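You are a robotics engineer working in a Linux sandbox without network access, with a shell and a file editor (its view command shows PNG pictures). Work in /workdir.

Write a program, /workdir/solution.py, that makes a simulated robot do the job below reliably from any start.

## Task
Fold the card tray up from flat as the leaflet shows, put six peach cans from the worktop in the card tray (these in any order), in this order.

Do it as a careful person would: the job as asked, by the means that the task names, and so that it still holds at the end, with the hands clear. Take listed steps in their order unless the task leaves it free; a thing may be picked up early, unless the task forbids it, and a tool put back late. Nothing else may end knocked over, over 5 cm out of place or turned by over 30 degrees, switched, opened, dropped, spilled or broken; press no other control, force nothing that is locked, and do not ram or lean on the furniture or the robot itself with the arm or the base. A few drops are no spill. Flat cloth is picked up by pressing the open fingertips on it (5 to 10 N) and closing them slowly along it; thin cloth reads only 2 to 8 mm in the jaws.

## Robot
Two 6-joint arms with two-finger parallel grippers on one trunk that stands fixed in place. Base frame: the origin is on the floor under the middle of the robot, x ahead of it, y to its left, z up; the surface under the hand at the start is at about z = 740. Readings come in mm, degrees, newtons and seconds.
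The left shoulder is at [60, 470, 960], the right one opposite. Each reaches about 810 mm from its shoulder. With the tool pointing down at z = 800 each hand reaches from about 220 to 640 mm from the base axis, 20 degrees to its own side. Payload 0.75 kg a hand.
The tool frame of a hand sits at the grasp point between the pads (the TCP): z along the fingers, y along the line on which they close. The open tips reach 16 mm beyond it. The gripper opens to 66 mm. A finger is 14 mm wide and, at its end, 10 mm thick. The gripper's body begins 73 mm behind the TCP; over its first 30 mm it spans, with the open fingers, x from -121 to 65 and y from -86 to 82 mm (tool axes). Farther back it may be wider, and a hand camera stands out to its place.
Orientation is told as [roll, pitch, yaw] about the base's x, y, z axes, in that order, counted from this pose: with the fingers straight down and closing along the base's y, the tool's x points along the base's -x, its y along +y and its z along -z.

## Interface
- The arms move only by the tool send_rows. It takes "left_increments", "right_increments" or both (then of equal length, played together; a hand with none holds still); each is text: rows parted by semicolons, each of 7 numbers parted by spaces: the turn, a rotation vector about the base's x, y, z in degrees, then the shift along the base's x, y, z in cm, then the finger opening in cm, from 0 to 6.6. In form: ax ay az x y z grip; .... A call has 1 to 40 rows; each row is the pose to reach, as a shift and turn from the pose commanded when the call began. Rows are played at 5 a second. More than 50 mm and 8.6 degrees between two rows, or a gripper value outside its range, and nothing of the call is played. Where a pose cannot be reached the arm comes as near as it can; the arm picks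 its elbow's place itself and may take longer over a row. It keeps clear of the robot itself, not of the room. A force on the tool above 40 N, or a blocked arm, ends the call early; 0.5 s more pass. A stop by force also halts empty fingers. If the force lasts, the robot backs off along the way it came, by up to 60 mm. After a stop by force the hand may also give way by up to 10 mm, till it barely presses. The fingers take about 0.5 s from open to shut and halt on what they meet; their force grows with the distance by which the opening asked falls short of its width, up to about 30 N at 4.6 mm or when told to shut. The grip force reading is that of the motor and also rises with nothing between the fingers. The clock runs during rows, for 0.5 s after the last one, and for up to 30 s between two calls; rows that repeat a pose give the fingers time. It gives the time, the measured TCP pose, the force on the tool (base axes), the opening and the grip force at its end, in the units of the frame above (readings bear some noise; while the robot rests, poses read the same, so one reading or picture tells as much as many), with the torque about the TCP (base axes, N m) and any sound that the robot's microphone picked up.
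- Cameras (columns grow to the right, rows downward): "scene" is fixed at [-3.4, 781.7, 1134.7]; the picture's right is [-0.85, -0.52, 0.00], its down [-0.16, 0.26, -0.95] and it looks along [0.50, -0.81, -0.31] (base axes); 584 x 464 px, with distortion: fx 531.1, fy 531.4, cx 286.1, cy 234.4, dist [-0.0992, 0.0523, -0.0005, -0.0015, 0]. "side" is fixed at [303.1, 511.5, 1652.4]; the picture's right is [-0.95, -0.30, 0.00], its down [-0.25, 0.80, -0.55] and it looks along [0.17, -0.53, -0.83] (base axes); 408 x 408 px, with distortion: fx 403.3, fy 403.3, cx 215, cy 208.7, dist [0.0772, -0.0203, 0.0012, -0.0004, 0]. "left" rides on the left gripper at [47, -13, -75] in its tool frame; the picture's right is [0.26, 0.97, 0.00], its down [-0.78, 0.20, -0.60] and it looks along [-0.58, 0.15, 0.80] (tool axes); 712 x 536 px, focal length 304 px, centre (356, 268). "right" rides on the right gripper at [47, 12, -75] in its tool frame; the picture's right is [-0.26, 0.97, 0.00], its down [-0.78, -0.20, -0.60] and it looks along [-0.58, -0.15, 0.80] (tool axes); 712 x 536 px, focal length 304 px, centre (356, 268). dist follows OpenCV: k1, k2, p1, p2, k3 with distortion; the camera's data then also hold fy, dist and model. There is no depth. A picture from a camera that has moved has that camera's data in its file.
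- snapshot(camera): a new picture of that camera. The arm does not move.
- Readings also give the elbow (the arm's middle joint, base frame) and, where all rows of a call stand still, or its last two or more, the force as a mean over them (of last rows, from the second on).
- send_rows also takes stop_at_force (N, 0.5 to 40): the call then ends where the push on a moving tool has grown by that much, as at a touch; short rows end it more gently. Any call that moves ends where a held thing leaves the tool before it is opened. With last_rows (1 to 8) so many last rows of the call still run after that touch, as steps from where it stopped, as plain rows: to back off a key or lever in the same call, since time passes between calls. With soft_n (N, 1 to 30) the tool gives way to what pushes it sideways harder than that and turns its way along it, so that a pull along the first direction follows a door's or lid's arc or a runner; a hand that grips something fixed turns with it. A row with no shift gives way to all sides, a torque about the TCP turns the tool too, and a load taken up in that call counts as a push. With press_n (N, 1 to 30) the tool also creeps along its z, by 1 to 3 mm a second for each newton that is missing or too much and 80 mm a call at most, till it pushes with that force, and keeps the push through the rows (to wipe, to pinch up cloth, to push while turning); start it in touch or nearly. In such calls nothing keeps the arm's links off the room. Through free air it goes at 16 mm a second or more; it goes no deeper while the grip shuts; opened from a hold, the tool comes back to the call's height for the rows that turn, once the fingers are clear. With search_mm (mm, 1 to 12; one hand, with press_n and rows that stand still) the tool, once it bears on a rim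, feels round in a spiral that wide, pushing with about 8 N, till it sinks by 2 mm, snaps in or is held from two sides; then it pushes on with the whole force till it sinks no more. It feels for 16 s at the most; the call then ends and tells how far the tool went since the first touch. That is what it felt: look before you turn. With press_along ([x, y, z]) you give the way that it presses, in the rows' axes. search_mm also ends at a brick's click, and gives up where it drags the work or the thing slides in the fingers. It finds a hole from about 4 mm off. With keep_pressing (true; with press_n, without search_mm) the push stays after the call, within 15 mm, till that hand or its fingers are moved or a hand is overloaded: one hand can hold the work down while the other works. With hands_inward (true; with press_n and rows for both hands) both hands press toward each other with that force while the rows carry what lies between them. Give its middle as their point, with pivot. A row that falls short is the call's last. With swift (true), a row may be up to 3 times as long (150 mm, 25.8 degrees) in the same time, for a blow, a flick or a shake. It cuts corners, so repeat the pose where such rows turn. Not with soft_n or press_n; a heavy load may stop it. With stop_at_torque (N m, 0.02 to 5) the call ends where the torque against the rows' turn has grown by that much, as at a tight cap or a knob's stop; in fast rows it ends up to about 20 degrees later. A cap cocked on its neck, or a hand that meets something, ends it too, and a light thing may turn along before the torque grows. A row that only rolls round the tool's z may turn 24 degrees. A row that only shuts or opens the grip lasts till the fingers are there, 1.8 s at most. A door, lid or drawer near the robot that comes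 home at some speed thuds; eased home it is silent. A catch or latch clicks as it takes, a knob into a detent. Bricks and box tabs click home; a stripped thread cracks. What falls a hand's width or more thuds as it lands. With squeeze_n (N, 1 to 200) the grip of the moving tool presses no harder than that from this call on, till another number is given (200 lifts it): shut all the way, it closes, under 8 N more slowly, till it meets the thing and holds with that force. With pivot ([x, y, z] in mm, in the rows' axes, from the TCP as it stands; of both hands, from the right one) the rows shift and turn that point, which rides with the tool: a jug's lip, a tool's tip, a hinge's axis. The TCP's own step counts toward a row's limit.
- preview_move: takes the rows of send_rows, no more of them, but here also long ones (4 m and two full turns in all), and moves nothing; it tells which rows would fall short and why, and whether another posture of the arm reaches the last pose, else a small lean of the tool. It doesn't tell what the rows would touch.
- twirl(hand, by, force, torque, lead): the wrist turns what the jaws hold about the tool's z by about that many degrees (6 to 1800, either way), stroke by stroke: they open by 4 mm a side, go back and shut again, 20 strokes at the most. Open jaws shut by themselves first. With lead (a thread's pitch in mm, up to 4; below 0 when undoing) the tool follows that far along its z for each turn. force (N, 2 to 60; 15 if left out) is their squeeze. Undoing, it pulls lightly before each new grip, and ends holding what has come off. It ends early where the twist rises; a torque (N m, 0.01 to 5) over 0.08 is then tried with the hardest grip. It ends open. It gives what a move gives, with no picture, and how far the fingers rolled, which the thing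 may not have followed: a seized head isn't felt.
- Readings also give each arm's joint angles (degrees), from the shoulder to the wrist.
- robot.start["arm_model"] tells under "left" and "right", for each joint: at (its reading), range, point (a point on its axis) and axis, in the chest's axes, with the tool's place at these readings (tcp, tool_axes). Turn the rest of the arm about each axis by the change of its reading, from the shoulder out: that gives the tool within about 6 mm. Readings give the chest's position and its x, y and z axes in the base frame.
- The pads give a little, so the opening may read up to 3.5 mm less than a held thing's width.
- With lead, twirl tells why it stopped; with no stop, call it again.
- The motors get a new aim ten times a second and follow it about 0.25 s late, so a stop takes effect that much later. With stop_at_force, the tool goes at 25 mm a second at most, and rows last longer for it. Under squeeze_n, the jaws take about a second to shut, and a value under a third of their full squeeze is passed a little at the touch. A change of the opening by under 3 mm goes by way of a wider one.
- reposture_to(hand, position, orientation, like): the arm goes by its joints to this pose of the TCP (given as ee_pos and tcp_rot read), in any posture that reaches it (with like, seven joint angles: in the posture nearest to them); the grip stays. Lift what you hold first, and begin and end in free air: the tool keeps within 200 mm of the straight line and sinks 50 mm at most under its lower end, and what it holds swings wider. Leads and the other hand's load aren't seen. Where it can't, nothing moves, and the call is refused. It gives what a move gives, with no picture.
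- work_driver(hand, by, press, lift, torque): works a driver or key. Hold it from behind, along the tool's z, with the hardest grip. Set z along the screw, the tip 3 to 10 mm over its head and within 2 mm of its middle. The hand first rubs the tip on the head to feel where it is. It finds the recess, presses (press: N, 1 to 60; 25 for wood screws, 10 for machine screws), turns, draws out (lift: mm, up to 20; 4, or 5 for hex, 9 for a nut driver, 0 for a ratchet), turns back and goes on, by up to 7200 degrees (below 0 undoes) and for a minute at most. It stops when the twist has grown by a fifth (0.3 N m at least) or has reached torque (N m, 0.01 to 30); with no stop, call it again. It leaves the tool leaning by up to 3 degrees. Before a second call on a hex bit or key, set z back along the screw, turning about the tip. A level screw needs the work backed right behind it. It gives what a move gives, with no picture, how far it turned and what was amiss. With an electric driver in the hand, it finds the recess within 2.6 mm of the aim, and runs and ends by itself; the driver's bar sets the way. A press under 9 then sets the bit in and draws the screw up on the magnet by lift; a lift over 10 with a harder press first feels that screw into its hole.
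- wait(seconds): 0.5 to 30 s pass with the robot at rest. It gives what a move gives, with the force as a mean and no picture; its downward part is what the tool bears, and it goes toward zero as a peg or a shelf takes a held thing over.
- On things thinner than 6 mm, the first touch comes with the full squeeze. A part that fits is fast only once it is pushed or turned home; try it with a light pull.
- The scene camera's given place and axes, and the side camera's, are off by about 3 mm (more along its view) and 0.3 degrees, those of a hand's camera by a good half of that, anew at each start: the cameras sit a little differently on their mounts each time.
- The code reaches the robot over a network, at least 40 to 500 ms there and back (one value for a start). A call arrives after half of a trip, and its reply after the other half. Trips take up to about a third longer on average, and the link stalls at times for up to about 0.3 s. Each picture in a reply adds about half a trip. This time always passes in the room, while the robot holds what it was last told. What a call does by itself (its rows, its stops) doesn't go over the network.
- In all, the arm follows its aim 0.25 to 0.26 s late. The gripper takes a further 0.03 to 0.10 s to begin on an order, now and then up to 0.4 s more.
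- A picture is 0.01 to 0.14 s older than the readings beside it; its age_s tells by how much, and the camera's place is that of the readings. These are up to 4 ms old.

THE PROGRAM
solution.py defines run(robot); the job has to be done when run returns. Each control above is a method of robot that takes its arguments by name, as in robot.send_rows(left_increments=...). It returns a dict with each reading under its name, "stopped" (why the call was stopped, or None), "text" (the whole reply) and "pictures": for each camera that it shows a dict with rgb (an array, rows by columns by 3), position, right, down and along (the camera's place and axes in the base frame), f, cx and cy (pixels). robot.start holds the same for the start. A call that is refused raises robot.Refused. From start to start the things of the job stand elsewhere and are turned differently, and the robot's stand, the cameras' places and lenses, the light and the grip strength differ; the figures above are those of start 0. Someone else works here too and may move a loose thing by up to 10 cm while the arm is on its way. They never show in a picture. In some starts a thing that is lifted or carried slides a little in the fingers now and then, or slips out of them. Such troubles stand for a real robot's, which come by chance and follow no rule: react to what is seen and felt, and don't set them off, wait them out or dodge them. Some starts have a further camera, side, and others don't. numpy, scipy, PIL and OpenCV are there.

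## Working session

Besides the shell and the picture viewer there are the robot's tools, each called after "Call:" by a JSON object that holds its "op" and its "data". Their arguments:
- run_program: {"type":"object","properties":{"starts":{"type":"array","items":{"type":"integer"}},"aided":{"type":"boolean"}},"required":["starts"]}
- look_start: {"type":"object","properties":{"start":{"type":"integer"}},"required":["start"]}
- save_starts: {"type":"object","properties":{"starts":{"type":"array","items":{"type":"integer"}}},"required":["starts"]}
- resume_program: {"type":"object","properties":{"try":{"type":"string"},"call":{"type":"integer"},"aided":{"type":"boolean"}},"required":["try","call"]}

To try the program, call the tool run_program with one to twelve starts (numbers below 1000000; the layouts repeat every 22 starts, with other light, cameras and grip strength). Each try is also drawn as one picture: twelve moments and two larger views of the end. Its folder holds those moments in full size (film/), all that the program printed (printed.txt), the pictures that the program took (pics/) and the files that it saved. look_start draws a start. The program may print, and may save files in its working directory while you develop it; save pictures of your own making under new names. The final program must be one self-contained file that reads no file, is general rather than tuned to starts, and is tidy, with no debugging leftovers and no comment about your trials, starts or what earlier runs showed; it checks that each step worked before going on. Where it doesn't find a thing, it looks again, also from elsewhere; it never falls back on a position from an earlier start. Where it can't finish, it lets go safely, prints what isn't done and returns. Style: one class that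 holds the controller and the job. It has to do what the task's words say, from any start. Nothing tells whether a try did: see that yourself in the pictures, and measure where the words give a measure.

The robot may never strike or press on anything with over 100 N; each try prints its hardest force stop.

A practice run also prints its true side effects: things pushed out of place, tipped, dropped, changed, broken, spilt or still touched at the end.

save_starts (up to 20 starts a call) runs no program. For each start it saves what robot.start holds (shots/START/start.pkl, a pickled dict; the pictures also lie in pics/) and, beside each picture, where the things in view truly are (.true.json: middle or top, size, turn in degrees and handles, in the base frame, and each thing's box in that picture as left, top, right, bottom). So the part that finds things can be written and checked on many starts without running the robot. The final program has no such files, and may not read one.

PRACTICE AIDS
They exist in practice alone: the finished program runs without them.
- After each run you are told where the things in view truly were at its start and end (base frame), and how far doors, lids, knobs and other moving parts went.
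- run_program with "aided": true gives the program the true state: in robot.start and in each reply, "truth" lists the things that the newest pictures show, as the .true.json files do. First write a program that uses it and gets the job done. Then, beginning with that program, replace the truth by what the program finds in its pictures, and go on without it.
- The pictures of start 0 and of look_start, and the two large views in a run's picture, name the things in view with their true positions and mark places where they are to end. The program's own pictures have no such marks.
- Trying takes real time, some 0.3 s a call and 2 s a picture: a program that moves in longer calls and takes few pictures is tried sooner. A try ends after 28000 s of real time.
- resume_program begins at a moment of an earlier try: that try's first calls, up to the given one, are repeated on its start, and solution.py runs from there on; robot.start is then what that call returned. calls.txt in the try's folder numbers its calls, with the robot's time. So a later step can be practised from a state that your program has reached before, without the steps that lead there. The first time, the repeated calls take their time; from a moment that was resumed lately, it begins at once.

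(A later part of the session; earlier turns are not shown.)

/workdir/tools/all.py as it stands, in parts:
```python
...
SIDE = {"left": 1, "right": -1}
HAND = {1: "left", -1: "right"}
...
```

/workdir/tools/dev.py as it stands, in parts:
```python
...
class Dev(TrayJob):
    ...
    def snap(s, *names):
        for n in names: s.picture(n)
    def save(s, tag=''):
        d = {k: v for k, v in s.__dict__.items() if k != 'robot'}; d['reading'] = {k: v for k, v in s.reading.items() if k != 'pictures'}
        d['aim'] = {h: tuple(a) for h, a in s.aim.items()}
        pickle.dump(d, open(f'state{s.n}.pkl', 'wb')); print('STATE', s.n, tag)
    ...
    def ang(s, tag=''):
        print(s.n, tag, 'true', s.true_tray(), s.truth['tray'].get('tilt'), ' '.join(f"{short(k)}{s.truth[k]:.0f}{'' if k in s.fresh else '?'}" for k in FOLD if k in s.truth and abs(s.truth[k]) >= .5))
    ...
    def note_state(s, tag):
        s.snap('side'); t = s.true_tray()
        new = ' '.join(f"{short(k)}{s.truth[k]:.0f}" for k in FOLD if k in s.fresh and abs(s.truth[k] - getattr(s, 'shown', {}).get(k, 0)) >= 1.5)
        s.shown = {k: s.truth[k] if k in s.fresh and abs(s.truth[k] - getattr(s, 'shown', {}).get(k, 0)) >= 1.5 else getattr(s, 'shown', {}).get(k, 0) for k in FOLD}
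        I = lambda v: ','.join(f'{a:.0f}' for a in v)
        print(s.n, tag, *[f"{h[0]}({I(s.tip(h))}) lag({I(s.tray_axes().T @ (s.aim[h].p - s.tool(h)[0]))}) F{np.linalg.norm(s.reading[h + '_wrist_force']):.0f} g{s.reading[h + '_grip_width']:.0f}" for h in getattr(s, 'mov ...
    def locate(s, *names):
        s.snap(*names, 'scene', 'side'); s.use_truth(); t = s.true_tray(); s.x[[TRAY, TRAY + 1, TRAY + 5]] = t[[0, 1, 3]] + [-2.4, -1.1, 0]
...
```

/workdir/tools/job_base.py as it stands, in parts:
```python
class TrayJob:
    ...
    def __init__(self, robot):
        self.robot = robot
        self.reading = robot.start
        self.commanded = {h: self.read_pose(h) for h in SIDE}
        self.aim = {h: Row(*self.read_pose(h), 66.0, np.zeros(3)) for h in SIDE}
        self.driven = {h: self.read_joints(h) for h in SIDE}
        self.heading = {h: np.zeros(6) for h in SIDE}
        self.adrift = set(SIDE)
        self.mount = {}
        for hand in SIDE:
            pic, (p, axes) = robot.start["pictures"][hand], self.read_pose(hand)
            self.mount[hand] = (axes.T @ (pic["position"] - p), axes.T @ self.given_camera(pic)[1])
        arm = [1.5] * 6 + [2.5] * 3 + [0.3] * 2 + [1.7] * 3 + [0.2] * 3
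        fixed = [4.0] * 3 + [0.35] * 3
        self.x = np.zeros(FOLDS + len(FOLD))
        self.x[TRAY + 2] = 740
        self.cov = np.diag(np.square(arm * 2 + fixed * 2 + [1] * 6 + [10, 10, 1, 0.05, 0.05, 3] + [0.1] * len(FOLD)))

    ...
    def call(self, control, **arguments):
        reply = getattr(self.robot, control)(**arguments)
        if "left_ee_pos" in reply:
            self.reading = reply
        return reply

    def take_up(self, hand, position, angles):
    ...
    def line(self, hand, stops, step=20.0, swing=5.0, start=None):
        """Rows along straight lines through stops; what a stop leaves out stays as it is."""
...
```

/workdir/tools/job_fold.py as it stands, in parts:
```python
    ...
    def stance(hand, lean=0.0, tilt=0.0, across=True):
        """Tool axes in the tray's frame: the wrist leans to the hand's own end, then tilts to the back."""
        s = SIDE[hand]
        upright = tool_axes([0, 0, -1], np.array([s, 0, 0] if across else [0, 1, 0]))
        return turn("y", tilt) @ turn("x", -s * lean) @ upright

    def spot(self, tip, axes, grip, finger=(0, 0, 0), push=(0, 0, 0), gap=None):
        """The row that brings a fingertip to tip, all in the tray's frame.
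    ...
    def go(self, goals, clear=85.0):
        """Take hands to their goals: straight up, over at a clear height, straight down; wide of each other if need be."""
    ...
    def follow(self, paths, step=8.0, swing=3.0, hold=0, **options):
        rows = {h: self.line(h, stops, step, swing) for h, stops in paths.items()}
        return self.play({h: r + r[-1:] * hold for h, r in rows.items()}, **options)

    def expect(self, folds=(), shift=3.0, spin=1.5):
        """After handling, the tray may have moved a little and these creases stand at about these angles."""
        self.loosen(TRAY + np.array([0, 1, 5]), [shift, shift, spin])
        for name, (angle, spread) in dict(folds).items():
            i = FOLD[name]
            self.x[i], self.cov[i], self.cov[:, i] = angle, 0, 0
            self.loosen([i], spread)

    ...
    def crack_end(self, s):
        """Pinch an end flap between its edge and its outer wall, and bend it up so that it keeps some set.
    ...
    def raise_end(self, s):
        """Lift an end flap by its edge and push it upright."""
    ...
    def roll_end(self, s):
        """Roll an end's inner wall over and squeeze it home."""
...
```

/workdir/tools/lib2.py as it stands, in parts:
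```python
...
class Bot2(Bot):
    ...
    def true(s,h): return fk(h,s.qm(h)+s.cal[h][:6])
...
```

```bash
cd /workdir; cat tools/job_fold.py; cat tools/dev.py; cat mk.sh
```

```text
    # ------------------------------------------------------------------ working on the tray

    @staticmethod
    def stance(hand, lean=0.0, tilt=0.0, across=True):
        """Tool axes in the tray's frame: the wrist leans to the hand's own end, then tilts to the back."""
        s = SIDE[hand]
        upright = tool_axes([0, 0, -1], np.array([s, 0, 0] if across else [0, 1, 0]))
        return turn("y", tilt) @ turn("x", -s * lean) @ upright

    def spot(self, tip, axes, grip, finger=(0, 0, 0), push=(0, 0, 0), gap=None):
        """The row that brings a fingertip to tip, all in the tray's frame.

        finger points to the finger that is meant (else: the middle); the height is that of its lowest corner.
        """
        offset = np.sign(np.round(axes[:, 1] @ finger, 6)) * (grip if gap is None else gap) / 2
        corner = TIP_HALF_WIDTH * abs(axes[2, 0]) + TIP_THICKNESS * abs(axes[2, 1])
        p = np.asarray(tip, float) + [0, 0, corner] - axes @ (TIP + [0, offset, 0])
        return Row(self.on_tray(*p), self.tray_axes() @ axes, grip, self.tray_axes() @ push)

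    def tip(self, hand, finger=(0, 0, 0)):
        """Where a fingertip is now, in the tray's frame."""
        p, axes = self.tool(hand)
        offset = np.sign(np.round(axes[:, 1] @ self.tray_axes() @ finger, 6)) * self.reading[hand + "_grip_width"] / 2
        return self.tray_axes().T @ (p + axes @ (TIP + [0, offset, 0]) - self.x[TRAY:TRAY + 3])

    @staticmethod
    def raised(row, height):
        """The same row with the TCP at least that high above the floor, and no force."""
        return row._replace(p=np.array([*row.p[:2], max(row.p[2], height)]), push=np.zeros(3))

    def go(self, goals, clear=85.0):
        """Take hands to their goals: straight up, over at a clear height, straight down; wide of each other if need be."""
        for wide in (0, 50, 120):
            paths = {}
            for hand in SIDE if wide else goals:
                goal = goals.get(hand, self.aim[hand])
                up, over = (self.raised(row, self.x[TRAY + 2] + clear) for row in (self.aim[hand], goal))
                out, back = (row._replace(p=row.p + [0, SIDE[hand] * wide, 0.5 * wide]) for row in (up, over))
                paths[hand] = (self.line(hand, [up, out][:1 + bool(wide)]), self.swing(hand, *back[:3], start=out),
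                               self.line(hand, [over, goal][not wide:], start=back))
            counts = [max(len(parts[i]) for parts in paths.values()) for i in range(3)]
            paths = {h: sum((part + part[-1:] * (n - len(part)) for part, n in zip(parts, counts)), []) for h, parts in paths.items()}
            if self.least_gap(paths) > 8:
                break
        self.play(paths)

    def follow(self, paths, step=8.0, swing=3.0, hold=0, **options):
        rows = {h: self.line(h, stops, step, swing) for h, stops in paths.items()}
        return self.play({h: r + r[-1:] * hold for h, r in rows.items()}, **options)

    def expect(self, folds=(), shift=3.0, spin=1.5):
        """After handling, the tray may have moved a little and these creases stand at about these angles."""
        self.loosen(TRAY + np.array([0, 1, 5]), [shift, shift, spin])
        for name, (angle, spread) in dict(folds).items():
            i = FOLD[name]
            self.x[i], self.cov[i], self.cov[:, i] = angle, 0, 0
            self.loosen([i], spread)

    def pressing(self, place, axes, grip, force, finger=(0, 0, 0)):
        """Stops that set fingertips down on the card and press."""
        return [self.spot((*place, CARD + dz), axes, grip, finger, (0, 0, -f)) for dz, f in ((4, 0), (-0.5, 4), (-0.5, force))]

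    def crack_wall(self, k):
        """Pinch a long wall between its edge and the base with both hands, and bend it up so that it keeps some set."""
        inward, start = (-k, 0, 0), max(self.x[FOLD["wall", k]], 0)
        place = {h: (k * 67.5, s * 92) for h, s in SIDE.items()}
        axes = lambda h, angle: self.stance(h, 20, -k * angle)
        pinch = lambda h, angle: self.spot((*place[h], CARD - 0.5), axes(h, angle), 50, inward, (0, 0, -13), 60 - angle / 12)
        self.go({h: self.spot((*place[h], 35), axes(h, -2.2), 66, inward) for h in SIDE})
        self.look(*SIDE)
        self.follow({h: self.pressing(place[h], axes(h, -2.2), 66, 13, inward) for h in SIDE}, 5)
        self.follow({h: [pinch(h, -2.2)] for h in SIDE}, hold=9, squeeze_n=9)
        rest = start
        for angle in (13, 20):
            self.follow({h: [pinch(h, angle)] for h in SIDE}, swing=2)
            self.note_state('pinch')
            if max(self.reading[h + "_grip_width"] for h in SIDE) < 52:
                break
            self.call("wait", seconds=10)
            rest = 0.75 * (start + 1.2 * angle + 2) - 9
        free = {h: self.aim[h]._replace(grip=66, push=np.array([0, 0, -3.0])) for h in SIDE}
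        self.follow({h: [row, self.raised(row, row.p[2] + 30)] for h, row in free.items()}, squeeze_n=200)
        self.expect({("wall", k): (rest, 3)})
        self.note_state(f'rest {rest:.0f}')

    def raise_wall(self, k, hand):
        """Push a long wall over with one hand while the other holds the base down."""
        s, other, outward = SIDE[hand], HAND[-SIDE[hand]], (k, 0, 0)
        axes, holding, y, place = self.stance(hand, 33, k * 8), self.stance(other, 35), s * 18, (-k * 18, -s * 18)
        self.go({hand: self.spot((k * 138, y, 45), axes, 66, outward), other: self.spot((*place, 45), holding, 66)})
        self.locate(hand, other)
        start = self.x[FOLD["wall", k]]
        self.follow({other: self.pressing(place, holding, 34, 14), hand: [self.spot((k * 138, y, 6), axes, 66, outward)]})

        def on_arc(angle, load=1.0):
            c, n = np.cos(np.radians(angle)), np.sin(np.radians(angle))
            radial, normal = np.array([k * c, 0, n]), np.array([-k * n, 0, c])
            tip = [k * WALL_X, y, 1.5] - 1.5 * normal + 53 * radial - 11 * (radial if angle > 90 else np.array([0, 0, 1]))
            force = np.interp(angle, [start, start + 15, 90, 130, 150], [0, 5.5, 7, 8, 10]) * normal
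            force -= np.interp(angle, [30, 80], [5, 0]) * radial + np.interp(angle, [0, 90], [1.0, 2.0]) * np.array([0, s, 0])
            return self.spot(tip, axes, np.interp(angle, [40, 90], [66, 40]), outward, load * force)

        for low, top in ((start, start), (start, 50), (50, 90), (90, 130), (130, 148)):
            self.follow({hand: [on_arc(a) for a in np.linspace(low, top, 6)]})
            self.note_state(f'{top:.0f}')
        self.call("wait", seconds=30)
        self.note_state('held')
        clear = self.spot((k * 105, y, 62), axes, 50, outward)
        self.follow({hand: [on_arc(a, f) for a, f in ((140, 0.7), (120, 0.4), (100, 0.1), (78, 0))] + [clear]}, 12)
        self.expect({("wall", k): (76, 8)})
        self.note_state('rest')

    def turn_ears(self, s):
        """Turn in the two ears of one end while the other hand holds the base down."""
        hand, other = HAND[s], HAND[-s]
        axes, holding, place = self.stance(hand, 15, across=False), self.stance(other, 30), (0, -s * 35)
        self.go({hand: self.spot((0, s * 150, 110), axes, 66), other: self.spot((*place, 75), holding, 50)})
        self.locate(hand, other)
        self.follow({other: self.pressing(place, holding, 50, 12)}, 12)
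        for k in (1, -1):
            wall = np.radians(self.x[FOLD["wall", k]])
            radial, inward = np.array([k * np.cos(wall), 0, np.sin(wall)]), np.array([-k * np.sin(wall), 0, np.cos(wall)])

            def on_arc(angle, load=1.0):
                c, n = np.cos(np.radians(angle)), np.sin(np.radians(angle))
                along, normal = c * np.array([0, s, 0]) + n * inward, c * inward - n * np.array([0, s, 0])
                tip = [k * WALL_X, s * EAR_Y, 1.5] + 28 * radial + 45 * along - 12 * normal
                return self.spot(tip, axes, 0, push=load * np.interp(angle, [0, 20, 150], [0, 1.2, 2]) * normal)

            start = self.x[FOLD['ear', k, s]]
            self.go({hand: on_arc(start - 15)})
            for low, top in ((start, 90), (90, 145)):
                self.follow({hand: [on_arc(a) for a in np.linspace(low, top, 7)]}, 12)
                self.note_state('ear')
            self.call("wait", seconds=5)
            self.follow({hand: [on_arc(a, 0) for a in np.linspace(135, 70, 5)]}, 15)
            self.expect({("ear", k, s): (85, 10)}, 1, 0.5)
            self.note_state('let go')

    @staticmethod
    def on_flap(s, outer, top, inner, length):
        """A point on the outside of an end's inner wall, that far from its crease; the way along it and into it."""
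        way = lambda a: np.array([0, s * np.cos(np.radians(a)), np.sin(np.radians(a))])
        along, into = way(outer + top + inner), way(outer + top + inner + 90)
        crease = [0, s * END_Y, CARD / 2] + (TOP_Y - END_Y) * way(outer) + (INNER_Y - TOP_Y) * way(outer + top)
        return crease + length * along - CARD / 2 * into, along, into

    def end_angles(self, s):
        return [self.x[FOLD[part, s]] for part in ("outer", "top", "inner")]

    def crack_end(self, s):
        """Pinch an end flap between its edge and its outer wall, and bend it up so that it keeps some set.

        A light squeeze breaks the top crease before the inner one, which the roll needs.
        """
        hand, inward, place = HAND[s], (0, -s, 0), (0, s * 161)
        axes = lambda angle: self.stance(hand, -angle, across=False)
        pinch = lambda angle: self.spot((*place, CARD - 0.5), axes(angle), 48, inward, (0, 0, -11), 61 - angle / 12)
        self.go({hand: self.spot((*place, 40), axes(-2.4), 66, inward)})
        self.locate(hand)
        self.follow({hand: self.pressing(place, axes(-2.4), 66, 11, inward)}, 5)
        self.follow({hand: [pinch(-2.4)]}, hold=12, squeeze_n=6.5)
        for angle in (18, 26, 33):
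            self.follow({hand: [pinch(angle)]}, swing=2)
            self.note_state('pinch')
            if self.reading[hand + "_grip_width"] < 50:
                break
        self.call("wait", seconds=10)
        self.follow({hand: [pinch(15)]}, swing=3)
        free = self.aim[hand]._replace(grip=66, push=np.array([0, 0, -3.0]))
        self.follow({hand: [free, self.raised(free, free.p[2] + 30)]}, squeeze_n=200)
        self.note_state('rest')

    def raise_end(self, s):
        """Lift an end flap by its edge and push it upright."""
        hand, other, outward = HAND[s], HAND[-s], (0, s, 0)
        holding, place = self.stance(other, 15, across=False), (0, -s * 40)
        axes = lambda angle: self.stance(hand, np.interp(angle, [10, 60], [6, 28]), across=False)
        self.go({hand: self.spot((0, s * 230, 50), axes(0), 66, outward), other: self.spot((*place, 75), holding, 0)})
        self.locate(hand, other)
        _, top, inner = self.end_angles(s)
        self.follow({other: self.pressing(place, holding, 0, 12), hand: [self.spot((0, s * 230, 2), axes(0), 66, outward)]})

        def on_arc(angle, load=1.0):
            bent = np.interp(angle, [0, 13], [0, 9])
            edge, along, into = self.on_flap(s, angle, top + bent, inner + 0.7 * bent, INNER_EDGE - INNER_Y)
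            force = np.interp(angle, [0, 13, 90], [0, 1.8, 2.6]) * into - np.interp(angle, [15, 60], [4, 0]) * along
            return self.spot(edge - [0, 0, 12], axes(angle), np.interp(angle, [30, 70], [66, 40]), outward, load * force)

        for low, high in ((0, 0), (0, 30), (30, 60), (60, 90)):
            self.follow({hand: [on_arc(a) for a in np.linspace(low, high, 6)]})
            self.note_state(f'{high:.0f}')
        self.call("wait", seconds=15)
        rows = [on_arc(a, f) for a, f in ((80, 0.6), (60, 0.2), (40, 0))]
        self.follow({hand: rows + [self.raised(rows[-1], rows[-1].p[2] + 40)]}, 12)
        self.note_state('rest')

    def roll_end(self, s):
        """Roll an end's inner wall over and squeeze it home."""
        hand, other, inward = HAND[s], HAND[-s], (0, -s, 0)
        outer, top, inner = self.end_angles(s)

        def pushing(outer, roll, force, off=0.0):
            bent = min(roll - np.interp(force, [0, 4], [inner, inner + 12]), 92)
            tip, _, into = self.on_flap(s, outer, bent, roll - bent, 38)
            axes = self.stance(hand, np.interp(outer + roll, [90, 150, 200, 250], [28, 15, 8, 2]), across=False)
            tip = tip - off * into + [0, s * np.interp(outer + roll, [150, 190], [TIP_THICKNESS + 2, 0]), 0]
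            span = END_Y + CARD / 2 - s * tip[1] + np.interp(roll, [80, 100, 125], [14, 8, 0])
            grip = np.interp(outer + roll, [120, 160], [0, 1]) * np.clip(span / axes[1, 1], 0, 66)
            return self.spot(tip, axes, grip, inward, force * into * (roll < 140))

        self.go({hand: pushing(outer, top + inner, 0, 14)}, 135)
        start = top + inner + 25
        self.follow({hand: [pushing(outer + (90 - outer) * t, top + inner + 25 * t, 4 * t) for t in np.linspace(0, 1, 5)]})
        self.note_state('up')
        for rolls in ((start + 10, 65), (80, 90, 100), (115, 130), (145, 160), (170, 180)):
            self.follow({hand: [pushing(90, r, 5) for r in rolls]})
            self.note_state(rolls[-1]); self.snap('scene')
        self.save()
        self.follow({hand: [self.aim[hand]._replace(grip=0)]}, hold=5)
        self.note_state('squeezed'); self.snap('scene', 'right')


import pickle, os, time
np.set_printoptions(precision=1, suppress=True, linewidth=200)
def short(name): return name[0][0].upper() + ''.join('+' if s > 0 else '-' for s in name[1:])
class Dev(TrayJob):
    def __init__(s, robot, state=None):
        s.n = 0; s.truth = {}; s.flip = None; s.log = []; s.fresh = set(); s.adrift = set()
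        if state:
            s.__dict__.update(pickle.load(open(state, 'rb'))); s.robot = robot; s.reading = robot.start if 'left_ee_pos' in robot.start else s.reading
            if not hasattr(s, 'driven'):
                s.driven = {h: s.read_joints(h) for h in SIDE}; s.aim = {h: (*s.aim[h], 66., np.zeros(3)) for h in SIDE}
            s.aim = {h: Row(*a) for h, a in s.aim.items()}
        else:
            TrayJob.__init__(s, robot); s.note(robot.start)
    def note(s, r):
        T = r.get('truth') or []
        if r.get('pictures'): s.fresh = set()
        for t in T:
            if t['name'] == 'card tray':
                s.truth['tray'] = t
                if s.flip is None: s.flip = 1 if t['yaw'] < 0 else -1
        for t in T:
            w = t['name'].split()[2:]
            if 'now' in t and t['name'].startswith('card'):
                sg = lambda k: s.flip * (1 if k in ('left', 'back') else -1)
                k = ('wall', sg(w[0])) if len(w) == 2 else ('ear', sg(w[1]), sg(w[0])) if w[2] == 'ear' else ('top' if w[2] == 'top' else w[1], sg(w[0]))
                s.truth[k] = t['now']; s.fresh.add(k)
        for t in T:  # walls from the ears' middles when the walls are not listed
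            w = t['name'].split()[2:]
            if t['name'].startswith('card') and w[-1:] == ['ear'] and 'tray' in s.truth:
                sg = lambda k: s.flip * (1 if k in ('left', 'back') else -1); k = sg(w[1])
                if ('wall', k) not in s.fresh and t['now'] > 45:
                    tt = s.true_tray(); d = turn('z', -tt[3]) @ (np.array(t['centre']) - tt[:3]); a = 33.8 * np.sin(np.radians(t['now']))
                    s.guess = getattr(s, 'guess', {}); s.guess.setdefault(k, []).append(np.degrees(np.arctan2(d[2] - .5, k * d[0] - 76.5) - np.arctan2(a, 25)))
        for k, v in getattr(s, 'guess', {}).items(): s.truth['wall', k] = float(np.mean(v)); s.fresh.add(('wall', k))
        s.guess = {}
        if T: s.raw = T
        if T: s.cans_true = [t for t in T if t['name'] == 'peach can']
    def call(s, control, **a):
        r = TrayJob.call(s, control, **a); s.n += 1; s.note(r)
        odd = [l for l in r['text'].split('\n') if not l.startswith(('time', 'left_', 'right_', 'chest', 'stops so', 'left joints', 'right joints', 'taken'))]
        if odd and control != 'preview_move': print('  !!', s.n, odd)
        if control == 'send_rows': s.log.append((s.n, {k: v for k, v in r.items() if k not in ('truth', 'text', 'pictures')}, {h: tuple(a) for h, a in s.commanded.items()}, {h: tuple(a) for h, a in s.aim.items()}, dict(s.heading), s.x.copy()))
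        return r
    def picture(s, name):
        pic = TrayJob.picture(s, name)
        pickle.dump(dict(pic={k: v for k, v in pic.items() if k not in ('red', 'light')}, x=s.x, cov=s.cov, mount=s.mount, truth=dict(s.truth), raw=getattr(s, 'raw', None), fresh=set(s.fresh),
                         rd={k: v for k, v in s.reading.items() if k not in ('pictures', 'truth')}), open(f'snap{s.n:03d}_{name}.pkl', 'wb'))
        return pic
    def snap(s, *names):
        for n in names: s.picture(n)
    def save(s, tag=''):
        d = {k: v for k, v in s.__dict__.items() if k != 'robot'}; d['reading'] = {k: v for k, v in s.reading.items() if k != 'pictures'}
        d['aim'] = {h: tuple(a) for h, a in s.aim.items()}
        pickle.dump(d, open(f'state{s.n}.pkl', 'wb')); print('STATE', s.n, tag)
    def true_tray(s):
        t = s.truth['tray']; return np.array([*t['centre'], wrap(t['yaw'] + 90 * s.flip)])
    def ang(s, tag=''):
        print(s.n, tag, 'true', s.true_tray(), s.truth['tray'].get('tilt'), ' '.join(f"{short(k)}{s.truth[k]:.0f}{'' if k in s.fresh else '?'}" for k in FOLD if k in s.truth and abs(s.truth[k]) >= .5))
    def est(s, tag=''):
        sd = np.sqrt(np.diag(s.cov))
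        print(s.n, tag, 'est ', s.x[[TRAY, TRAY + 1, TRAY + 2, TRAY + 5]], sd[[TRAY, TRAY + 1, TRAY + 2, TRAY + 5]], ' '.join(f"{short(k)}{s.x[i]:.0f}~{sd[i]:.0f}" for k, i in FOLD.items() if abs(s.x[i]) >= .5))
    def st(s, h, tag='', side=0):
        p, R = s.tool(h); T = s.tray_axes(); g = s.reading[h + '_grip_width']; o = s.on_tray(0, 0, 0)
        print(f'{s.n} {tag} {h[0]} tip', *[T.T @ (p + R @ (TIP + [0, k * g / 2, 0]) - o) for k in ((1, -1) if side == 2 else (side,))], 'lag', T.T @ (s.aim[h][0] - p), 'F', T.T @ np.array(s.reading[h + '_wrist_force']), 'g', g)
    def low(s, R): return TIP_HALF_WIDTH * abs(R[2, 0]) + TIP_THICKNESS * abs(R[2, 1])
    def note_state(s, tag):
        s.snap('side'); t = s.true_tray()
        new = ' '.join(f"{short(k)}{s.truth[k]:.0f}" for k in FOLD if k in s.fresh and abs(s.truth[k] - getattr(s, 'shown', {}).get(k, 0)) >= 1.5)
        s.shown = {k: s.truth[k] if k in s.fresh and abs(s.truth[k] - getattr(s, 'shown', {}).get(k, 0)) >= 1.5 else getattr(s, 'shown', {}).get(k, 0) for k in FOLD}
        I = lambda v: ','.join(f'{a:.0f}' for a in v)
        print(s.n, tag, *[f"{h[0]}({I(s.tip(h))}) lag({I(s.tray_axes().T @ (s.aim[h].p - s.tool(h)[0]))}) F{np.linalg.norm(s.reading[h + '_wrist_force']):.0f} g{s.reading[h + '_grip_width']:.0f}" for h in getattr(s, 'moved', SIDE)], '|', I(t[[0, 1, 3]]), f"t{s.truth['tray'].get('tilt')}" * bool(s.truth['tray'].get('tilt')), new)
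    def locate(s, *names):
        s.snap(*names, 'scene', 'side'); s.use_truth(); t = s.true_tray(); s.x[[TRAY, TRAY + 1, TRAY + 5]] = t[[0, 1, 3]] + [-2.4, -1.1, 0]
    def use_truth(s, tray=True):
        for k, i in FOLD.items():
            if k in s.fresh: s.x[i] = s.truth[k]
    def begin(s):
        t = s.true_tray(); s.x[[TRAY, TRAY + 1, TRAY + 5]] = t[[0, 1, 3]]
        pics = {n: s.prepare(n, p) for n, p in s.robot.start['pictures'].items()}
        for h in SIDE: print(s.fit_fingers(pics[h]), s.x[ARM[h] + 11:][:3])
        for p in pics.values(): s.fit_card(p)
        for h, k in SIDE.items(): s.take_up(h, [320, 230 * k, 960], [0, 0, -20 * k])
        T = s.tray_axes()
        for tip, z, yaw in [((-70, 130, 130), (0, -.1, -1), 20), ((-40, 110, 90), (.1, -.5, -1), 90), ((30, 110, 70), (.3, -.5, -1), 140), ((-60, 120, 70), (-.1, -.3, -1), -10)]:
            P = {}
            for h, k in SIDE.items():
                m = np.array([1, k, 1]); R = tool_axes(T @ (z * m), T @ turn('z', -k * yaw)[:, 1])
                P[h] = s.swing(h, s.tcp(s.on_tray(*(tip * m)), R), R)
            s.play(P); s.look('left', 'right')
        s.est(); s.ang(); s.save('calibrated')
    def play(s, paths, **o):
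        n = max(len(r) for r in paths.values()); P = {h: (paths.get(h) or [s.aim[h]]) for h in SIDE}
        g = min(gap_between(*[P[h][min(i, len(P[h]) - 1)] for h in SIDE]) for i in range(n))
        s.moved = list(paths)
        if g < 8: print(f'  ?? {s.n} hand gap {g:.0f}')
        return TrayJob.play(s, paths, **o)
#!/bin/bash
cd /workdir; cat tools/core.py tools/job_*.py > tools/all.py; cat tools/all.py tools/dev.py > tools/alldev.py; cat tools/alldev.py "$1" > solution.py
```

```bash
cd /workdir; for f in exp/e30.py exp/e31.py exp/e32.py exp/e34.py exp/e36.py exp/e37.py; do echo "## $f"; cat $f; done; cat tools/lay.py; cat tools/mont.py tools/crop.py tools/geo.py
```

```text
## exp/e30.py
def run(robot):
    b=Dev(robot,'/workdir/runs/029_start9/state39.pkl'); self=b
    b.raise_wall(1,'left'); b.use_truth(); b.save()
    while b.x[FOLD['wall',-1]]<14: b.crack_wall(-1); b.locate()
    b.save()
    b.raise_wall(-1,'left'); b.locate(); b.ang(); b.save()
## exp/e31.py
def run(robot):
    b=Dev(robot,'/workdir/runs/038_start9/state111.pkl'); self=b
    for s in (1,-1): b.turn_ears(s); b.locate(); b.ang(); b.save()
    self.go({'right': self.spot((-20,-170,150),self.stance('right',10,across=False),66)},110)
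    b.crack_end(1); b.locate(); b.save()
    b.raise_end(1); b.locate(); b.save()
    b.roll_end(1); b.ang(); b.save()
## exp/e32.py
def run(robot):
    b=Dev(robot,'/workdir/runs/039_start9/state215.pkl'); self=b
    s=1; hand,other='left','right'
    b.go({other:self.spot((-20,-170,150),self.stance('right',10,across=False),66)},110); b.note_state('holder off'); b.save()
    row=lambda z,g,lean,gap: self.spot((0,115,z),self.stance(hand,lean,across=False),g,(0,s,0),gap=gap)
    for z,g,lean,gap in ((20,34,0,34),(12,34,0,34),(12,20,0,24),(12,0,0,20),(12,0,6,16),(12,0,12,12)):
        self.follow({hand:[row(z,g,lean,gap)]},4,hold=3); b.note_state('sq')
    b.snap('scene','left','right'); b.ang(); b.save()
    self.follow({hand:[row(12,30,6,30),row(90,30,6,30)]},8); b.note_state('off');b.snap('scene','left','right')
## exp/e34.py
def run(robot):
    b=Dev(robot,'/workdir/runs/041_start9/state217.pkl'); self=b
    s=1; hand,other='left','right'
    row=lambda z,g,lean,gap,f=0: self.spot((0,113,z),self.stance(hand,lean,across=False),g,(0,s,0),gap=gap,push=(0,0,-f))
    for z,g,lean,gap,f in ((20,38,0,38,0),(8,38,0,38,2),(8,0,0,14,2)):
        self.follow({hand:[row(z,g,lean,gap,f)]},4,hold=3); b.note_state('sq'); print(b.reading['left_grip_force'])
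    self.call('wait',seconds=15); b.note_state('held'); b.save()
    self.follow({hand:[row(8,30,0,20)]},hold=3); b.note_state('open')
    self.follow({hand:[row(75,30,0,20)]},8); b.note_state('off'); b.locate(); b.save()
    A=self.stance(hand,10)
    self.go({hand:self.spot((0,109,66),A,40)},90)
    for f in (5,12,18,24,30):
        self.follow({hand:[self.spot((0,109,56),A,40,push=(0,0,-f))]},4,hold=2); b.note_state(f'press {f}')
    b.snap('scene','left','right'); b.save()
    self.follow({hand:[self.spot((0,109,90),A,40)]},8); b.note_state('off'); b.snap('scene','left','right')
## exp/e36.py
def run(robot):
    b=Dev(robot,'/workdir/runs/043_start9/state225.pkl'); self=b
    s=1; hand,other='left','right'
    def rep(tag):
        b.snap('side'); print(b.n,tag,'g',b.reading['left_grip_width'],b.reading['left_grip_force'],*[f"{short(k)}{b.truth[k]:.1f}" for k in (('outer',1),('top',1),('inner',1),('ear',1,1))],b.truth['tray']['tilt'],b.tip(hand),b.reading['left_wrist_force'])
    row=lambda z,g,lean,gap,f=0: self.spot((0,113,z),self.stance(hand,lean,across=False),g,(0,s,0),gap=gap,push=(0,0,-f))
    self.follow({hand:[self.aim[hand]]},hold=4,squeeze_n=9); rep(9)
    for z,f in ((8,6),(6,11),(4,16),(3,22)):
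        self.follow({hand:[row(z,0,0,10,f)]},4,hold=3); rep(f)
    b.save(); b.snap('left')
    self.follow({hand:[row(6,0,0,10,0)]},4,hold=2); rep('ease')
    self.follow({hand:[row(6,40,0,10,0)]},4,hold=3,squeeze_n=200); rep('open')
    self.follow({hand:[row(90,40,0,10,0)]}); rep('off'); b.snap('left','scene'); b.save()
## exp/e37.py
def run(robot):
    b=Dev(robot,'/workdir/runs/045_start9/state244.pkl'); self=b
    s=1; hand,other='left','right'
    def rep(tag):
        b.snap('side'); print(b.n,tag,'g',b.reading['left_grip_width'],*[f"{short(k)}{b.truth[k]:.1f}" for k in (('outer',1),('top',1),('inner',1),('ear',1,1),('wall',1),('wall',-1))],b.truth['tray']['tilt'],b.tip(hand),b.reading['left_wrist_force'])
    b.locate()
    A=self.stance(hand,0)
    self.go({hand:self.spot((0,107,70),A,40)},90)
    for f in (5,12,18,24):
        self.follow({hand:[self.spot((0,107,56),A,40,push=(0,0,-f))]},4,hold=2); rep(f'press {f}')
    b.snap('scene','left','right'); b.save()
    self.follow({hand:[self.spot((0,109,90),A,40)]},8); rep('off'); b.snap('scene','left','right')
    self.call('wait',seconds=30); rep('30'); b.save()
import sys,json,glob,pickle; sys.path.insert(0,'/workdir/tools')
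from all import *
def truth(n):
    T={}
    for f in glob.glob(f'/workdir/shots/{n}/pics/*.true.json'):
        d=json.load(open(f))
        for t in (d if isinstance(d,list) else d['things']): T[t['name'],tuple(t.get('centre',t.get('top')))]=t
    tray=[t for t in T.values() if t['name']=='card tray'][0]
    return np.array([*tray['centre'][:2],(tray['yaw']+180)%180-90]),np.array([t['centre'][:2] for t in T.values() if t['name']=='peach can'])
def rect(pic,z=740,res=3):
    X,Y=np.meshgrid(np.arange(900,120,-res),np.arange(520,-520,-res),indexing='ij'); P=np.stack([X,Y,0*X+z],-1).astype(float)
    cam=TrayJob.given_camera(pic); px=project(pic,cam,P).astype(np.float32)
    return cv2.remap(pic['rgb'],px[...,0],px[...,1],cv2.INTER_LINEAR)
if __name__=='__main__':
    ims=[]
    for n in range(22):
        st=pickle.load(open(f'/workdir/shots/{n}/start.pkl','rb')); tr,cans=truth(n)
        im=(255*(rect(st['pictures']['side'])[...,::-1]/255.)**.6).astype(np.uint8).copy()
        uv=lambda p:(int((520-p[1])/3),int((900-p[0])/3))
        R=turn('z',tr[2])[:2,:2]
        for pn in PANELS.values(): cv2.polylines(im,[np.array([uv(tr[:2]+R@p) for p in pn[3]])],True,(255,255,0))
        for c in cans: cv2.circle(im,uv(c),9,(0,255,0),1)
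        cv2.putText(im,str(n),(4,18),0,.7,(0,255,255),2); ims.append(im)
        print(n,tr,' '.join('(%d,%d)'%tuple(R.T@(c-tr[:2])) for c in cans[np.argsort(cans[:,1])]))
    ims+=[ims[0]*0]*2
    cv2.imwrite('/workdir/v/a.png',np.vstack([np.hstack(ims[i:i+4]) for i in range(0,24,4)]))
import sys,glob,pickle,cv2,numpy as np,os
# usage: mont.py run cols scale [n1 n2 ... | cam]
run=sorted(glob.glob(f'/workdir/runs/{sys.argv[1]}*'))[-1] if sys.argv[1]!='L' else sorted(glob.glob('/workdir/runs/*'))[-1]
cols=int(sys.argv[2]); W=int(sys.argv[3]); sel=sys.argv[4:]
fs=sorted(glob.glob(run+'/snap*.pkl'),key=lambda f:int(os.path.basename(f)[4:].split('_')[0]))
if sel: fs=[f for f in fs if str(int(os.path.basename(f)[4:].split('_')[0])) in sel or f.split('_')[-1][:-4] in sel]
ims=[]
for f in fs:
    im=pickle.load(open(f,'rb'))['pic']['rgb'][...,::-1]
    im=(255*(im/255.)**0.65).astype(np.uint8)
    im=cv2.resize(im,(W,int(W*.76)),interpolation=cv2.INTER_AREA if W<600 else cv2.INTER_CUBIC)
    cv2.putText(im,os.path.basename(f)[4:-4],(4,16),0,.55,(0,255,255),2); ims.append(im)
while len(ims)%cols: ims.append(ims[0]*0)
cv2.imwrite('/workdir/v/a.png',np.vstack([np.hstack(ims[i:i+cols]) for i in range(0,len(ims),cols)]))
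import sys,glob,pickle,cv2,numpy as np,os
# crop.py run cols x0 y0 w h zoom sel...
run=sorted(glob.glob(f'/workdir/runs/{sys.argv[1]}*'))[-1] if sys.argv[1]!='L' else sorted(glob.glob('/workdir/runs/*'))[-1]
cols,x0,y0,w,h=map(int,sys.argv[2:7]); z=float(sys.argv[7]); sel=sys.argv[8:]
fs=sorted(glob.glob(run+'/snap*.pkl'),key=lambda f:int(os.path.basename(f)[4:].split('_')[0]))
if sel: fs=[f for f in fs if str(int(os.path.basename(f)[4:].split('_')[0])) in sel or f.split('_')[-1][:-4] in sel]
ims=[]
for f in fs:
    im=pickle.load(open(f,'rb'))['pic']['rgb'][y0:y0+h,x0:x0+w,::-1]
    im=cv2.resize((255*(im/255.)**0.65).astype(np.uint8),None,fx=z,fy=z,interpolation=cv2.INTER_CUBIC)
    cv2.putText(im,os.path.basename(f)[4:-4],(4,16),0,.55,(0,255,255),2); ims.append(im)
while len(ims)%cols: ims.append(ims[0]*0)
cv2.imwrite('/workdir/v/a.png',np.vstack([np.hstack(ims[i:i+cols]) for i in range(0,len(ims),cols)]))
import sys,itertools; sys.path.insert(0,'/workdir/tools')
from all import *
np.set_printoptions(precision=0,suppress=True,linewidth=200)
def cond(h,q):
    p,A=forward(h,q); J=np.array([np.r_[(forward(h,q+d)[0]-p)/1000,np.radians(to_vector(forward(h,q+d)[1]@A.T))]/np.radians(.01) for d in np.eye(6)*.01]).T
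    return np.sqrt((np.linalg.inv(J.T)[:3]**2)@(FRICTION*STIFFNESS)**2).max()
class J(TrayJob):
    def __init__(s,x,y,yaw=0): s.x=np.zeros(80); s.x[TRAY:TRAY+3]=x,y,740; s.x[TRAY+5]=yaw
def st(h,lean,tilt=0,yaw=0,flip=0): return turn('z',yaw)@TrayJob.stance(h,lean,tilt)@turn('z',180*flip)
if __name__=='__main__':
  j=J(400,0)
  for k in (1,-1):
    res=[]
    for pl,pf,hl,hy,hf,hx in itertools.product((15,22,30,38),(0,1),(20,30,40,48),(-30,0,30),(0,1),(0,-10)):
        if (pf and pl>25) or (hf and hl>25): continue
        H=j.spot((k*hx,-15,3),st('right',hl,0,hy,hf),60); rows=[]
        for a in (5,40,70,100,132):
            c,n=np.cos(np.radians(a)),np.sin(np.radians(a)); r=53 if a<90 else 44
            rows.append(j.spot((k*(76.5+r*c),15,max(0,r*n-9*(a<90))),st('left',pl,k*8,0,pf),66 if a<60 else 40,(k,0,0)))
        g=[gap_between(H,r) for r in rows]; qs=[inverse('left',r.p,r.axes) for r in rows]; qh=inverse('right',H.p,H.axes)
        if min(joint_room(q) for q in qs+[qh])<5: continue
        res.append((min(g),g[3],pl,pf,hl,hy,hf,hx,cond('left',qs[0]),cond('right',qh),min(q[4] for q in qs),qh[4]))
    for r in sorted(res,reverse=True)[:14]: print(k,np.array(r))
```

```bash
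cd /workdir; python3 -c "
import json
d=json.load(open('shots/9/pics/000_scene.true.json')) if __import__('os').path.exists('shots/9/pics/000_scene.true.json') else None
print(json.dumps(d)[:2500])
"; ls shots/9 shots/9/pics; tail -30 runs/046_start9/printed.txt; ls runs/046_start9
```

```text
{"time_s": 0.0, "things": [{"name": "card tray", "centre": [405.0, -49.0, 741.0], "size": [226.0, 153.0, 3.0], "yaw": -80.0, "tilt": 0, "foot_top_z": [740.0, 743.0], "box": [251, 224, 361, 295]}, {"name": "peach can", "centre": [563.0, 243.0, 785.0], "size": [53.0, 53.0, 90.0], "yaw": -9.0, "tilt": 0, "foot_top_z": [740.0, 830.0], "box": [110, 263, 154, 334]}, {"name": "card tray inside", "top": [409.0, -48.0, 743.0], "size": [182.0, 126.0], "yaw": -80.0}, {"name": "peach can", "centre": [401.0, -318.0, 785.0], "size": [53.0, 53.0, 90.0], "yaw": -46.0, "tilt": 0, "foot_top_z": [740.0, 830.0], "box": [344, 158, 372, 205]}, {"name": "peach can", "centre": [326.0, 300.0, 785.0], "size": [53.0, 53.0, 90.0], "yaw": -140.0, "tilt": 0, "foot_top_z": [740.0, 830.0], "box": [244, 324, 290, 407]}, {"name": "peach can", "centre": [573.0, -323.0, 785.0], "size": [53.0, 53.0, 90.0], "yaw": -133.0, "tilt": 0, "foot_top_z": [740.0, 830.0], "box": [272, 148, 296, 192]}, {"name": "peach can", "centre": [415.0, 282.0, 785.0], "size": [53.0, 53.0, 90.0], "yaw": -85.0, "tilt": 0, "foot_top_z": [740.0, 830.0], "box": [187, 300, 232, 378]}, {"name": "peach can", "centre": [303.0, -346.0, 785.0], "size": [53.0, 53.0, 90.0], "yaw": -117.0, "tilt": 0, "foot_top_z": [740.0, 830.0], "box": [392, 160, 421, 207]}, {"name": "card tray right front ear", "centre": [330.0, -209.0, 741.0], "handles": [[340.0, -238.0, 741.0]], "moves": "turns", "axis": [-0.98, -0.18, 0.0], "pivot": [322.0, -176.0, 741.0], "now": 0.0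, "shut_open": [90.0, 0.0], "box": [363, 217, 388, 234]}, {"name": "card tray right outer wall", "centre": [430.0, -187.0, 741.0], "moves": "turns", "axis": [-0.98, -0.18, 0.0], "pivot": [425.0, -161.0, 741.0], "now": 0.0, "shut_open": [90.0, 0.0], "box": [284, 213, 365, 232]}, {"name": "card tray right wall top", "centre": [435.0, -216.0, 741.0], "moves": "turns", "axis": [-0.98, -0.18, 0.0], "pivot": [435.0, -213.0, 741.0], "now": 0.0, "shut_open": [90.0, 0.0], "box": [291, 212, 363, 220]}, {"name": "card tray right inner wall", "centre": [440.0, -245.0, 741.0], "handles": [[444.0, -263.0, 741.0]], "moves": "turns", "axis": [-0.98, -0.18, 0.0], "pivot": [436.0, -219.0, 741.0], "now": 0.0, "shut_open": [90.0, 0.0], "box": [291, 203, 364, 218]}, {"name": "card tray front wall", "centre": [304.0, -67.0, 741.0], "moves": "turns", "axis": [-0.18, 0.98, 0.0], "pivot": [330.0, -63.0, 741.0], "now": 0.0, "shut_open": [90.0, 0.0], "box": [346, 232, 389, 298]}, {"name": "card tray right 
shots/9:
pics
start.pkl

shots/9/pics:
000_left.json
000_left.png
000_left.true.json
000_right.json
000_right.png
000_right.true.json
000_scene.json
000_scene.png
000_scene.true.json
000_side.json
000_side.png
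000_side.true.json
249 press 5 g 40.2 O+90.5 T+83.0 I+96.1 E++90.0 W+87.6 W-86.2 0 [ -0.3 107.8  56.7] [-0.3, -0.4, 13.5]
251 press 12 g 40.2 O+89.5 T+88.5 I+90.7 E++89.6 W+87.6 W-86.2 0 [ -0.4 108.6  56.2] [-1.1, 0.7, 17.8]
253 press 18 g 40.2 O+89.4 T+89.3 I+90.0 E++89.6 W+87.6 W-86.2 0 [ -0.4 108.6  56. ] [1.2, -2.0, 22.9]
255 press 24 g 40.2 O+89.4 T+91.7 I+87.6 E++89.6 W+87.6 W-86.2 0 [ -0.2 108.5  55.7] [5.0, -7.0, 30.9]
STATE 258 
260 off g 40.2 O+89.5 T+92.5 I+86.7 E++89.6 W+87.6 W-86.2 0 [  1.  109.3  89.2] [-0.4, 0.9, -3.1]
265 30 g 40.2 O+89.5 T+92.5 I+86.7 E++89.6 W+87.6 W-86.2 0 [  2.4 106.1  99.6] [1.1, -1.3, -1.6]
STATE 265 
calls.txt
film
film.png
pics
printed.txt
snap245_scene.pkl
snap246_side.pkl
snap249_side.pkl
snap251_side.pkl
snap253_side.pkl
snap255_side.pkl
snap256_scene.pkl
snap257_left.pkl
snap258_right.pkl
snap260_side.pkl
snap261_scene.pkl
snap262_left.pkl
snap263_right.pkl
snap265_side.pkl
solution.py
state258.pkl
state265.pkl
```

```bash
cd /workdir; grep -h "heard" runs/04[3-6]*/printed.txt | head; cat runs/045_start9/printed.txt | head -30; python3 - <<'E'
import re
p='tools/job_fold.py'; s=open(p).read()
s=s.replace('for angle in (18, 26, 33):','for angle in (18, 26):')
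s=s.replace('self.expect({("wall", k): (76, 8)})','self.expect({("wall", k): (88, 6), ("ear", k, 1): (-22, 12), ("ear", k, -1): (-22, 12)})')
s=s.replace('return self.spot(edge - [0, 0, 12], axes(angle)','return self.spot((0, edge[1], max(edge[2] - 12, 0.5)), axes(angle)')
i=s.index("            self.note_state(rolls[-1]); self.snap('scene')")
s=s[:i]+'''            self.note_state(rolls[-1])
        self.go({other: self.aside(other)}, 110)

    def aside(self, hand):
        return self.spot((-20, SIDE[hand] * 150, 170), self.stance(hand, 15, across=False), 66)

    def lock_end(self, s):
        """Squeeze a rolled end between the fingers and push it down till its tabs click."""
        hand, axes = HAND[s], self.stance(HAND[s], across=False)
        astride = lambda z, grip, gap, force=0: self.spot((0, s * 113, z), axes, grip, (0, s, 0), (0, 0, -force), gap)
        self.follow({hand: [astride(20, 38, 38), astride(8, 38, 38, 2)]}, 4, hold=3)
        self.note_state('astride')
        self.clicks = 0
        self.follow({hand: [astride(8, 0, 14, 2)]}, 4, hold=3)
        self.note_state('squeezed')
        self.follow({hand: [self.aim[hand]]}, hold=4, squeeze_n=9)
        for z, force in ((8, 6), (6, 11), (4, 16), (3, 22)):
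            if self.clicks < 2:
                self.follow({hand: [astride(z, 0, 10, force)]}, 4, hold=3)
                self.note_state(force)
        self.follow({hand: [astride(6, 0, 10)]}, 4, hold=2)
        self.follow({hand: [astride(6, 40, 10)] * 4 + [astride(80, 40, 10)]}, squeeze_n=200)
        self.note_state('off')

    def seat_end(self, s):
        """Press on the top of a locked end to square it."""
        hand, axes = HAND[s], self.stance(HAND[s])
        self.go({hand: self.spot((0, s * 107, 70), axes, 40)}, 90)
        self.follow({hand: [self.spot((0, s * 107, 56), axes, 40, push=(0, 0, -f)) for f in (5, 15)]}, 4, hold=3)
        self.note_state('seated')
        self.follow({hand: [self.spot((0, s * 107, 90), axes, 40)]})
'''
open(p,'w').write(s)
p='tools/job_base.py'; s=open(p).read()
s=s.replace('''            self.reading = reply
        return reply''','''            self.reading = reply
        self.clicks += sum(line.count("click") for line in reply["text"].splitlines() if line.startswith("heard"))
        return reply''')
s=s.replace("        self.adrift = set(SIDE)\n","        self.adrift = set(SIDE)\n        self.clicks = 0\n")
open(p,'w').write(s)
p='tools/dev.py'; s=open(p).read()
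s=s.replace("s.adrift = set()\n","s.adrift = set(); s.clicks = 0\n")
open(p,'w').write(s)
E
cat > exp/e38.py <<'E'
def run(robot):
    b=Dev(robot,'/workdir/runs/046_start9/state265.pkl'); self=b
    s=-1
    b.locate()
    b.go({'left':b.aside('left')},110)
    b.crack_end(s); b.locate(); b.save()
    b.raise_end(s); b.locate(); b.save()
    b.roll_end(s); b.save()
    b.lock_end(s); b.locate(); b.save()
    b.seat_end(s); b.go({h:b.aside(h) for h in SIDE},110); b.locate('left','right'); b.ang(); b.save()
E
./mk.sh exp/e38.py
```

```text
  !! 228 ['heard: click, click']
227 9 g 9.2 9.6 O+89.9 T+70.6 I+109.5 E++89.7 0 [  1.1 107.4  10.2] [1.6, -1.8, -1.0]
  !! 228 ['heard: click, click']
229 6 g 9.3 9.7 O+90.0 T+79.8 I+100.6 E++89.7 0 [  0.4 110.    5.2] [1.2, -3.5, 12.6]
231 11 g 9.3 9.2 O+89.9 T+79.8 I+100.6 E++89.7 0 [  0.4 110.1   4.8] [-0.8, 1.5, 14.1]
233 16 g 9.3 9.7 O+89.9 T+79.9 I+100.5 E++89.7 0 [  0.2 110.3   3.2] [-0.4, 0.7, 19.0]
235 22 g 9.3 9.2 O+89.9 T+79.9 I+100.5 E++89.7 0 [  0.3 110.1   2.9] [2.2, -3.1, 30.1]
STATE 235 
238 ease g 9.2 9.6 O+89.6 T+79.9 I+100.5 E++89.6 1 [  1.2 109.9   5.6] [1.0, -0.7, -2.9]
240 open g 40.3 0.1 O+89.5 T+79.7 I+99.4 E++89.6 0 [  1.5 109.4   6.3] [1.0, -0.4, -3.0]
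242 off g 40.3 0.0 O+89.5 T+79.7 I+99.4 E++89.6 0 [  1.1 108.3  89.3] [1.4, -0.4, -2.8]
STATE 244 
```

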